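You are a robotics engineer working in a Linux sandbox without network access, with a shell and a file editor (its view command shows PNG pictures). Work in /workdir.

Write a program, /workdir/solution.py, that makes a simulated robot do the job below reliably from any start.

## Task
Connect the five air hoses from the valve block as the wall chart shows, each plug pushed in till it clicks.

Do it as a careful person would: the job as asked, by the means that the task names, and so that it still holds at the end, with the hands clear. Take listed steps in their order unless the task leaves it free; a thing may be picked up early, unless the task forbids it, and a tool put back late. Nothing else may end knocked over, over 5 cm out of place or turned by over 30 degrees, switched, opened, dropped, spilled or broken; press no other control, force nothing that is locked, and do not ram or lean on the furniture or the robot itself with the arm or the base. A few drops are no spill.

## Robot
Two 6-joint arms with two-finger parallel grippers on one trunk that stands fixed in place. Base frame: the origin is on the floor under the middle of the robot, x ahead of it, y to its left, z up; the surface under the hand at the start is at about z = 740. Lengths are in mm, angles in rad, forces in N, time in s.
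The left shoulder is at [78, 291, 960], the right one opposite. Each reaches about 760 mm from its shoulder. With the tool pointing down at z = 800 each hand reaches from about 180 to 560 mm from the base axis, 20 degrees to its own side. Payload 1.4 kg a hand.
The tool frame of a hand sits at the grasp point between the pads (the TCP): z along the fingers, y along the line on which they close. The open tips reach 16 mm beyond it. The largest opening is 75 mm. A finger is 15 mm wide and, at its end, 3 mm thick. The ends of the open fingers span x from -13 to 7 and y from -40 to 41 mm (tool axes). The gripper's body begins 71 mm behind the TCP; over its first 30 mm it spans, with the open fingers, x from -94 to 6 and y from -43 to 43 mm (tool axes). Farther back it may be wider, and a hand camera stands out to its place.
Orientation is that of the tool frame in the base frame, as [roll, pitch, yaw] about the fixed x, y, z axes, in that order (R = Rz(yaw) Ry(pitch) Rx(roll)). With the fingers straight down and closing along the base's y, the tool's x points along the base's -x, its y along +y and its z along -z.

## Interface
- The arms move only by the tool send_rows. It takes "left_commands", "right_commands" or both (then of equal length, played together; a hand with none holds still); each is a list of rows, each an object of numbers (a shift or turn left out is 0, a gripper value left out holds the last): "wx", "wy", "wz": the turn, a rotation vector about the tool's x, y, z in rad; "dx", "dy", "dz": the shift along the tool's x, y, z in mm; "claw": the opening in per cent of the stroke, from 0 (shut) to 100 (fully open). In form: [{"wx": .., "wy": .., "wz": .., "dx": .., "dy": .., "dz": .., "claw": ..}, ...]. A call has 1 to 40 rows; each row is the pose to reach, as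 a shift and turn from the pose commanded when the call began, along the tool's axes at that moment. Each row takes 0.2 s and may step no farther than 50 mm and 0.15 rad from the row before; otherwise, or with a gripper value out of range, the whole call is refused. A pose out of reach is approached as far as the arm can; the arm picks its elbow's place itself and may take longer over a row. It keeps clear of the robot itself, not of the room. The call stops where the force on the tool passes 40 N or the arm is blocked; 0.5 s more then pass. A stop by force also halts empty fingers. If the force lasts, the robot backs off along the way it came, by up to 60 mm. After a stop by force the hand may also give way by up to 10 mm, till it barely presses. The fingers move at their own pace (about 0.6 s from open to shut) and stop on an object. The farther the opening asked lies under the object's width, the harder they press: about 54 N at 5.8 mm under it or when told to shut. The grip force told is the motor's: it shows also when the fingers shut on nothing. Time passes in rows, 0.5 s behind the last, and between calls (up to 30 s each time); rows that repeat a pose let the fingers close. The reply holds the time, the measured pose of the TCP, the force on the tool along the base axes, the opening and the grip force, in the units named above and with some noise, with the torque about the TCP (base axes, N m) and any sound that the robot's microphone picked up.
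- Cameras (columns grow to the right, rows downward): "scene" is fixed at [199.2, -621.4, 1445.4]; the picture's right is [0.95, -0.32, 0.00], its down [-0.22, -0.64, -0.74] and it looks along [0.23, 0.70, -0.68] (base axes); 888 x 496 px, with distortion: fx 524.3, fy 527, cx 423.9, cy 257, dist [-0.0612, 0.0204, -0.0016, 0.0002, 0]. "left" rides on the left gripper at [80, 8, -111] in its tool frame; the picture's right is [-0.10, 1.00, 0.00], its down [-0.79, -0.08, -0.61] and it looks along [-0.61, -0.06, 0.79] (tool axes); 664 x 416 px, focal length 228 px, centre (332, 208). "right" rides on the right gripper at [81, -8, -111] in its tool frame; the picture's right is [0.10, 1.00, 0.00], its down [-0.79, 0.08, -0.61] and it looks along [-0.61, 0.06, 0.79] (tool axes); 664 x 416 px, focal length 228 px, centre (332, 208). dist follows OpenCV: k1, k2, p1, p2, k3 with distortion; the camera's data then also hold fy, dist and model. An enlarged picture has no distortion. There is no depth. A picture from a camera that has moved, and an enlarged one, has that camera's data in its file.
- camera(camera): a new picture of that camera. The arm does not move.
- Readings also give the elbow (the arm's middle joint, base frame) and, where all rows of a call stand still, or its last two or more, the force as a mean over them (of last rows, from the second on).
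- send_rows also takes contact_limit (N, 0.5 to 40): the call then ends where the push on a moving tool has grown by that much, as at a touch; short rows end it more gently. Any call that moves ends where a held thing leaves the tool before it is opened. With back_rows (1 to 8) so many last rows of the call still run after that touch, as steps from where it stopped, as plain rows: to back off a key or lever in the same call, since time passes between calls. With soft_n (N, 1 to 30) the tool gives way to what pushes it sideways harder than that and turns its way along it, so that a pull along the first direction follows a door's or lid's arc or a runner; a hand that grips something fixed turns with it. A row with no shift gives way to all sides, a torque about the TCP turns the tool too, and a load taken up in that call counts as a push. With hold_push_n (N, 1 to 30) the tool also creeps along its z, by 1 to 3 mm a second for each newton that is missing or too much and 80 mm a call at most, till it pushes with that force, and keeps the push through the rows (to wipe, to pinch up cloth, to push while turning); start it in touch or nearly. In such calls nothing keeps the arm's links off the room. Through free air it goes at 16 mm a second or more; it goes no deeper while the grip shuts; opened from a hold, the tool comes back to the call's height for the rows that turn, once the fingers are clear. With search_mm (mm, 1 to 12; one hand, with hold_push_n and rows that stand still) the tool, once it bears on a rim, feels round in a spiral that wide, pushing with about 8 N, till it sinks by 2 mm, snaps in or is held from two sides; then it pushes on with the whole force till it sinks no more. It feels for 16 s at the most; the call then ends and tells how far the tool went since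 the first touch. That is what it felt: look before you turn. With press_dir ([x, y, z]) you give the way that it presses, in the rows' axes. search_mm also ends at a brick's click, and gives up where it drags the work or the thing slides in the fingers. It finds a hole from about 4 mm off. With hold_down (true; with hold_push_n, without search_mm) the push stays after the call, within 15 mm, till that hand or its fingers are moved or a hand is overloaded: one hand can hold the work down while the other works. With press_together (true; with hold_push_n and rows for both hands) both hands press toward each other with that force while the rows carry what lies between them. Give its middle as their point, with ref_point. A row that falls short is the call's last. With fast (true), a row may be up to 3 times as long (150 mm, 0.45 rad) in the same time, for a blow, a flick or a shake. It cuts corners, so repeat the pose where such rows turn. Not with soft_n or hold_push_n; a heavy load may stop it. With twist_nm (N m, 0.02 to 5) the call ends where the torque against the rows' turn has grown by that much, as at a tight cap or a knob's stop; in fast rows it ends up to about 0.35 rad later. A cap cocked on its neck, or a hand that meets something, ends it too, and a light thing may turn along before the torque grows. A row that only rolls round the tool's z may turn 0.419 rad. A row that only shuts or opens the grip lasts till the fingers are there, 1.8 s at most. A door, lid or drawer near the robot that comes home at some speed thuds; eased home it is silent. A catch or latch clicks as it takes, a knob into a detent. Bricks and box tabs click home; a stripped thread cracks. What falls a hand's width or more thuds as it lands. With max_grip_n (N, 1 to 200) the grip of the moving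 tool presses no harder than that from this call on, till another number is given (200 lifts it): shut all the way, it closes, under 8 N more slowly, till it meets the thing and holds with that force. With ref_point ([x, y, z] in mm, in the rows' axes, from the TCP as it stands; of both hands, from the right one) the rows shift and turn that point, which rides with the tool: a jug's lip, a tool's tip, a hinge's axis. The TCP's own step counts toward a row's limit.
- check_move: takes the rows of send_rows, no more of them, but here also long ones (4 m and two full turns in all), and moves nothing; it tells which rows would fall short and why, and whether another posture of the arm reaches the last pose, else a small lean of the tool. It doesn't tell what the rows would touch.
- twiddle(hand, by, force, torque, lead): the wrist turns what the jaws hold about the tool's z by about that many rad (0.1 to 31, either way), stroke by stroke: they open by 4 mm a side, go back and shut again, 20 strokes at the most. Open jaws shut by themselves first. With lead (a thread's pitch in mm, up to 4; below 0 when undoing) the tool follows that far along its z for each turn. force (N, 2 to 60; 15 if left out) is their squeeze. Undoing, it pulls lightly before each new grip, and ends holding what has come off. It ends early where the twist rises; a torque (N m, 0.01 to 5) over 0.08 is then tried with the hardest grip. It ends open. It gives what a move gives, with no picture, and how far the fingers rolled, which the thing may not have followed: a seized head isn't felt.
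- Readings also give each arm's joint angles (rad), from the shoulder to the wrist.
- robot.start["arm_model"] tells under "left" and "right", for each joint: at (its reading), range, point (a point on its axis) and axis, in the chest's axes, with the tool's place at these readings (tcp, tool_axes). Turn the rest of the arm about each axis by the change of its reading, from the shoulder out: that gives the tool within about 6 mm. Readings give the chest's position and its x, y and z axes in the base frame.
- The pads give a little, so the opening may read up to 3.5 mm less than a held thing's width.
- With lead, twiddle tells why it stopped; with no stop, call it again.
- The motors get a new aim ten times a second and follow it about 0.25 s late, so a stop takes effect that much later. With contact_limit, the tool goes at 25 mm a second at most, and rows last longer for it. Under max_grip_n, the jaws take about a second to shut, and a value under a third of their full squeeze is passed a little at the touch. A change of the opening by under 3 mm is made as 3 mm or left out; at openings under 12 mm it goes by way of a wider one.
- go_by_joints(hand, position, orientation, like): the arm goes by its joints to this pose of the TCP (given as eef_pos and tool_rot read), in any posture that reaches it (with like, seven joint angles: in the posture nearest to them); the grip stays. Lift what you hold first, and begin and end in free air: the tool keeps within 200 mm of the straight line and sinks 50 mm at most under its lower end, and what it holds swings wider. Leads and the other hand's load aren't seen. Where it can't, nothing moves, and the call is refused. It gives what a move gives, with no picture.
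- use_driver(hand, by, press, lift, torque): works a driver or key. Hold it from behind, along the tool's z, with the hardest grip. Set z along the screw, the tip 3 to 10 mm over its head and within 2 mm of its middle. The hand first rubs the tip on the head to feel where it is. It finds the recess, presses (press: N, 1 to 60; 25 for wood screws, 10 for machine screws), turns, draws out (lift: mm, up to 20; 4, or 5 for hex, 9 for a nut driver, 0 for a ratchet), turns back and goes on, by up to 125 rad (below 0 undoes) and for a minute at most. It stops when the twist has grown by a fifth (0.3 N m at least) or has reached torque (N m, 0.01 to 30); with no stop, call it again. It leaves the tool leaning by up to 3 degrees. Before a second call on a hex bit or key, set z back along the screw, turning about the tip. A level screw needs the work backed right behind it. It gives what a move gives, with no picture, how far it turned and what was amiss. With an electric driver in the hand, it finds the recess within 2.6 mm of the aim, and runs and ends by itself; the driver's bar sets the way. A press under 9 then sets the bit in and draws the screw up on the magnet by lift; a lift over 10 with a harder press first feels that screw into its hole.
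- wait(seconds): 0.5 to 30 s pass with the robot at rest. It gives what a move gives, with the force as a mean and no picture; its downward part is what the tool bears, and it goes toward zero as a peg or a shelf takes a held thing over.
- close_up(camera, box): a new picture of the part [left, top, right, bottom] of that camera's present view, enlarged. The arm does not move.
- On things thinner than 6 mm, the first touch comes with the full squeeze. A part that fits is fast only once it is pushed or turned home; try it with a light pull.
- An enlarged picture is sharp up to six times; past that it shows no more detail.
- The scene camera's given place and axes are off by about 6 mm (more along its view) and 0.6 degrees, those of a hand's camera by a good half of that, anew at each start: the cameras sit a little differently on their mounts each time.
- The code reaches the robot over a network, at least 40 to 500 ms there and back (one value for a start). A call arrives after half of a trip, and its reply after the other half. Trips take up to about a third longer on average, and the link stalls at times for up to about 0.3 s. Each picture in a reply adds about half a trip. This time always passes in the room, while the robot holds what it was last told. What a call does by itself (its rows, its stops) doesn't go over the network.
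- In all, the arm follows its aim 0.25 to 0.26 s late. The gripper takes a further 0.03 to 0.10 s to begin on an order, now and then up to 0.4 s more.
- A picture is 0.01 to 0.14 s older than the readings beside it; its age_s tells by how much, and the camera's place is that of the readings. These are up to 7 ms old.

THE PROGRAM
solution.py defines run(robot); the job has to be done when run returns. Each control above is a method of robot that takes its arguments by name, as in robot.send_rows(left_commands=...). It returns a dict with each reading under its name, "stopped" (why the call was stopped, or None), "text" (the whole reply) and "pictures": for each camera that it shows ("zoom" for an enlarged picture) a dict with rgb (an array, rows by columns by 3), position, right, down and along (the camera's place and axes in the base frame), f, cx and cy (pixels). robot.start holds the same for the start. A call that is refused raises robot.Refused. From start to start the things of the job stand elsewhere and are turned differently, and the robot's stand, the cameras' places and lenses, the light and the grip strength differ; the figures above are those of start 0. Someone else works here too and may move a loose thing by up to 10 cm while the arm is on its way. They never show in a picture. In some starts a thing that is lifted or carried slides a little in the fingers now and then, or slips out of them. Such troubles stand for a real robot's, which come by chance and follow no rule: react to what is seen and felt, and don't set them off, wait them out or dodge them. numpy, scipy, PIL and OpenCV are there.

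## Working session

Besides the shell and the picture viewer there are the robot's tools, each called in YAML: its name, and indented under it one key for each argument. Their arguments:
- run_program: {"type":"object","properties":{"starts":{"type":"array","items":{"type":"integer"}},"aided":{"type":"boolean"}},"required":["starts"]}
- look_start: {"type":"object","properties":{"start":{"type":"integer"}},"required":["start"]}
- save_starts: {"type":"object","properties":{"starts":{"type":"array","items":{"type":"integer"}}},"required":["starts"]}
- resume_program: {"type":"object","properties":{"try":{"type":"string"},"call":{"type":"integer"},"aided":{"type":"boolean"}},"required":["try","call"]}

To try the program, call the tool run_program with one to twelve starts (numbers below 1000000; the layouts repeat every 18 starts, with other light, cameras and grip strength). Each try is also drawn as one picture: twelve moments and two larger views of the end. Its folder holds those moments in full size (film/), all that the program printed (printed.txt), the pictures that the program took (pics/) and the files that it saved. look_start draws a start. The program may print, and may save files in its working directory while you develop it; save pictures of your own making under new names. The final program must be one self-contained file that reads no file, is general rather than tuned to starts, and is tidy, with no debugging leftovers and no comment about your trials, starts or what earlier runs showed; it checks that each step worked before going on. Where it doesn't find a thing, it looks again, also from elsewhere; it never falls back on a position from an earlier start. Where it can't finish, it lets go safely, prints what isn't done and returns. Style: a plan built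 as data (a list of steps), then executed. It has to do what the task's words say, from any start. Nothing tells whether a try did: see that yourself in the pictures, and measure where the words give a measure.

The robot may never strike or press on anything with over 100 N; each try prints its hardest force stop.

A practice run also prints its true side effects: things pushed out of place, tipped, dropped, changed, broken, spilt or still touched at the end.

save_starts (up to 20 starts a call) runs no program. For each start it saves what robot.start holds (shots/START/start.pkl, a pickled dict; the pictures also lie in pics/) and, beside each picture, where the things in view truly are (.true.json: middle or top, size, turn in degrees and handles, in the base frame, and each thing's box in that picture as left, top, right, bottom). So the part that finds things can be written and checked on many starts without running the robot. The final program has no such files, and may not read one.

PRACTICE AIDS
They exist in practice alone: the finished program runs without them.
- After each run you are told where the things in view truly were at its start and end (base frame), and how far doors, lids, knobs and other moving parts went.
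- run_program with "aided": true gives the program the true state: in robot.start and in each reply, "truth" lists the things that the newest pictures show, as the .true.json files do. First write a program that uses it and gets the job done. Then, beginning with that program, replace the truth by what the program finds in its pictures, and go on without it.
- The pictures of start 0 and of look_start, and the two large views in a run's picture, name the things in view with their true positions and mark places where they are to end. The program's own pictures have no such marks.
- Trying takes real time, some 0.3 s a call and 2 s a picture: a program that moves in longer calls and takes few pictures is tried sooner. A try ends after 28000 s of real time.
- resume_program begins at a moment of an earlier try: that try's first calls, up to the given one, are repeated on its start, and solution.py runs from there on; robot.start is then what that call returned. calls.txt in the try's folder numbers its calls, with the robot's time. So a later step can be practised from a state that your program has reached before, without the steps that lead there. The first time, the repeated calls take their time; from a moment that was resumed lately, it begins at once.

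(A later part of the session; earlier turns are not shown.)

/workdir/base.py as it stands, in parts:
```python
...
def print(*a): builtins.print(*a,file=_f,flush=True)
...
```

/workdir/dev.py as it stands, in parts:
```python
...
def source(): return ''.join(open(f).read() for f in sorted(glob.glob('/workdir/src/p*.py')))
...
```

View /workdir/v/t.png

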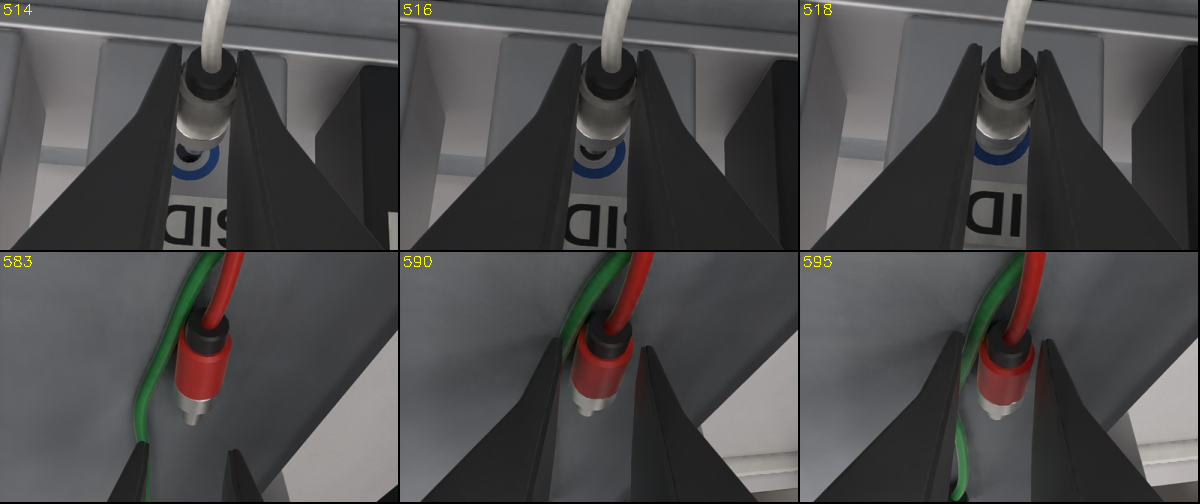

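```bash
cd /workdir && wc -l solution.py && python -c "
import dev, ast
s=open('solution.py').read()
ast.parse(s)
print('same as src:', s==dev.source())
" && diff -rq src old/src_037 | grep -v pycache; grep -nE "open\(|np\.load|pickle|imread|imwrite|truth|import " solution.py; ls -la --time-style=full-iso solution.py; ls -dt */ | head; sed -n 1,40p solution.py; tail -n 90 solution.py
```

```text
1879 solution.py
same as src: True
6:import contextlib
7:import functools
8:import itertools
9:from dataclasses import dataclass, replace
11:import cv2
12:import numpy as np
13:from scipy.optimize import least_squares, linear_sum_assignment
14:from scipy.sparse.csgraph import minimum_spanning_tree
15:from scipy.spatial import cKDTree
16:from scipy.spatial.distance import cdist
17:from scipy.spatial.transform import Rotation
-rw-r--r-- 1 agent agent 86840 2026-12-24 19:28:45.196399209 +0000 solution.py
runs/
old/
__pycache__/
src/
v/
shots/
pics/
start0/
"""Connect five air hoses between the valve block and the ports that the wall chart names.

All planning is done in the rack's frame: its origin lies on the table under the middle valve's
socket, x points into the rack, y to the left and z up. Lengths are in mm and forces in N.
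"""
import contextlib
import functools
import itertools
from dataclasses import dataclass, replace

import cv2
import numpy as np
from scipy.optimize import least_squares, linear_sum_assignment
from scipy.sparse.csgraph import minimum_spanning_tree
from scipy.spatial import cKDTree
from scipy.spatial.distance import cdist
from scipy.spatial.transform import Rotation

X, Y, Z = np.eye(3)

# The rack and the chart behind it.
SOCKETS = np.array([[0.0, y, 42.0] for y in (300, 170, 72, 36, 0, -36, -72, -150, -228, -306)])
VALVES = (2, 3, 4, 5, 6)
PORTS = (0, 1, 7, 8, 9)
RING_INNER, RING_OUTER = 5.5, 8.5
LABEL_RISE = 20.5
CHART_ROWS = np.array([[150.5, 0.0, 292.0 - 37.6 * row] for row in range(5)])
BAR_LEFT, BAR_RIGHT, BAR_HEIGHT = 125.1, -65.3, 19.0
CHART_VALVE_Y, CHART_PORT_Y = 159.5, -130.0
HUES = {"red": 0.0, "yellow": 48.0, "green": 135.0, "blue": 220.0}
COLOURS = (*HUES, "white")

# A plug, measured along its axis from its rear end.
COLLAR_END, SLEEVE_END, SHOULDER_END, PLUG_LENGTH = 6.0, 24.0, 31.7, 44.6
SLEEVE_MIDDLE = (COLLAR_END + SLEEVE_END) / 2
COLLAR_RADIUS, PLUG_RADIUS, NOSE_RADIUS = 4.95, 6.65, 2.95
NOSE_LENGTH = PLUG_LENGTH - SHOULDER_END
HOSE_LENGTH = 408.0
ENTRY_FORCE, CLICK_FORCES, SEATING_FORCE, TEST_PULL = 12.0, (21.5, 23.0, 26.0), 17.0, 9.0

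    attempts: int

    def is_due(self, bench):
        if self.action is Bench.check:
            return self.end.socket in bench.seated.keys() - bench.checked
        return self.end.socket not in bench.seated


def get_ready(bench):
    """Calibrate both arms and read the chart; gives each hose's end at its port."""
    for arm in bench.arms:
        bench.persist(lambda _: bench.park(), 3)
        bench.persist(lambda _, arm=arm: calibrate_arm(arm), 3)
    bench.persist(lambda _: bench.park(), 3)
    reader = bench.nearer_first(CHART_ROWS[2])[0]
    chart = bench.persist(lambda attempt: study_chart(reader, 25.0 * reader.side * attempt), 4)
    return [End(colour, port, valve) for colour, valve, port in chart]


def best_order(hoses, plugs, crossed):
    """The order in which the hoses hinder each other least. A hose should come after those that
    lie on it, unless they can be laid aside, and before those that will arch over it."""
    def nearness(hose):
        return np.mean([plug.middle[0] for plug in plugs[hose.colour]] or [0.0])

    def hindrance(earlier, later):
        covered = (later.colour, earlier.colour) in crossed
        near_rack = all(plug.middle[0] > OPEN_X for plug in plugs[earlier.colour])
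        return covered * (1 if near_rack else 3) + max(0, nearness(later) - nearness(earlier)) / 200

    def cost(order):
        depths = (max((earlier.depth_in_arch(plug.middle) for earlier in order[:index]), default=0)
                  for index, hose in enumerate(order) for plug in plugs[hose.colour])
        return sum(depths) / 30 + sum(hindrance(*pair) for pair in itertools.combinations(order, 2))

    return min(itertools.permutations(hoses), key=cost)


def make_plan(bench, hoses):
    """The list of steps. Of a hose's ends the port's comes first, unless that drags the other end
    along. A hose that is twisted round the one in hand is first made fast at its own port."""
    def drag(end):
        return max([HOSE_LENGTH, *(np.linalg.norm(plug.middle - SOCKETS[end.socket])
                                   for plug in end.ranked(plugs[end.colour])[1:])])

    def twisted(*pair):
        return set(itertools.permutations(hose.colour for hose in pair)) <= bench.crossings

    bench.survey_from_sides(sharp=True)
    bench.survey_from_sides()
    plugs = {colour: bench.loose_plugs(colour) for colour in COLOURS}
    plan = []
    for hose in best_order(hoses, plugs, bench.crossings):
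        ends = [other for other in hoses if twisted(hose, other)]
        ends += sorted((hose, hose.other()), key=drag)
        plan += [Step(Bench.make_room, hose.other(), 3)]
        plan += [Step(Bench.connect, end, 6) for end in ends]
    ends = sorted({step.end for step in plan}, key=lambda end: end.socket)
    return [*dict.fromkeys(plan), *(Step(Bench.check, end, 2) for end in ends)]


def execute(bench, plan):
    """Work through the plan, coming back to what failed; gives the ends left undone, and why."""
    ends = list(dict.fromkeys(step.end for step in plan))
    reasons = dict.fromkeys(ends, "it could not be checked")
    for step in plan * 4:
        if step.is_due(bench):
            others = [end for end in ends if end.colour != step.end.colour]
            action = functools.partial(step.action, bench, step.end, others)
            try:
                bench.persist(action, step.attempts)
            except Setback as setback:
                reasons[step.end] = str(setback)
    return {end: reason for end, reason in reasons.items() if end.socket not in bench.checked}


def run(robot):
    bench = Bench(robot)
    try:
        hoses = get_ready(bench)
        plan = bench.persist(lambda _: make_plan(bench, hoses), 3)
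        undone = execute(bench, plan)
    except Setback as setback:
        undone = {"all five hoses": str(setback)}
    with contextlib.suppress(Setback):
        bench.persist(lambda _: bench.park(), 3)
    for what, reason in undone.items():
        print(f"Not done: {what} ({reason}).")
    if not undone:
        print("All five hoses are connected as the chart shows.")
```

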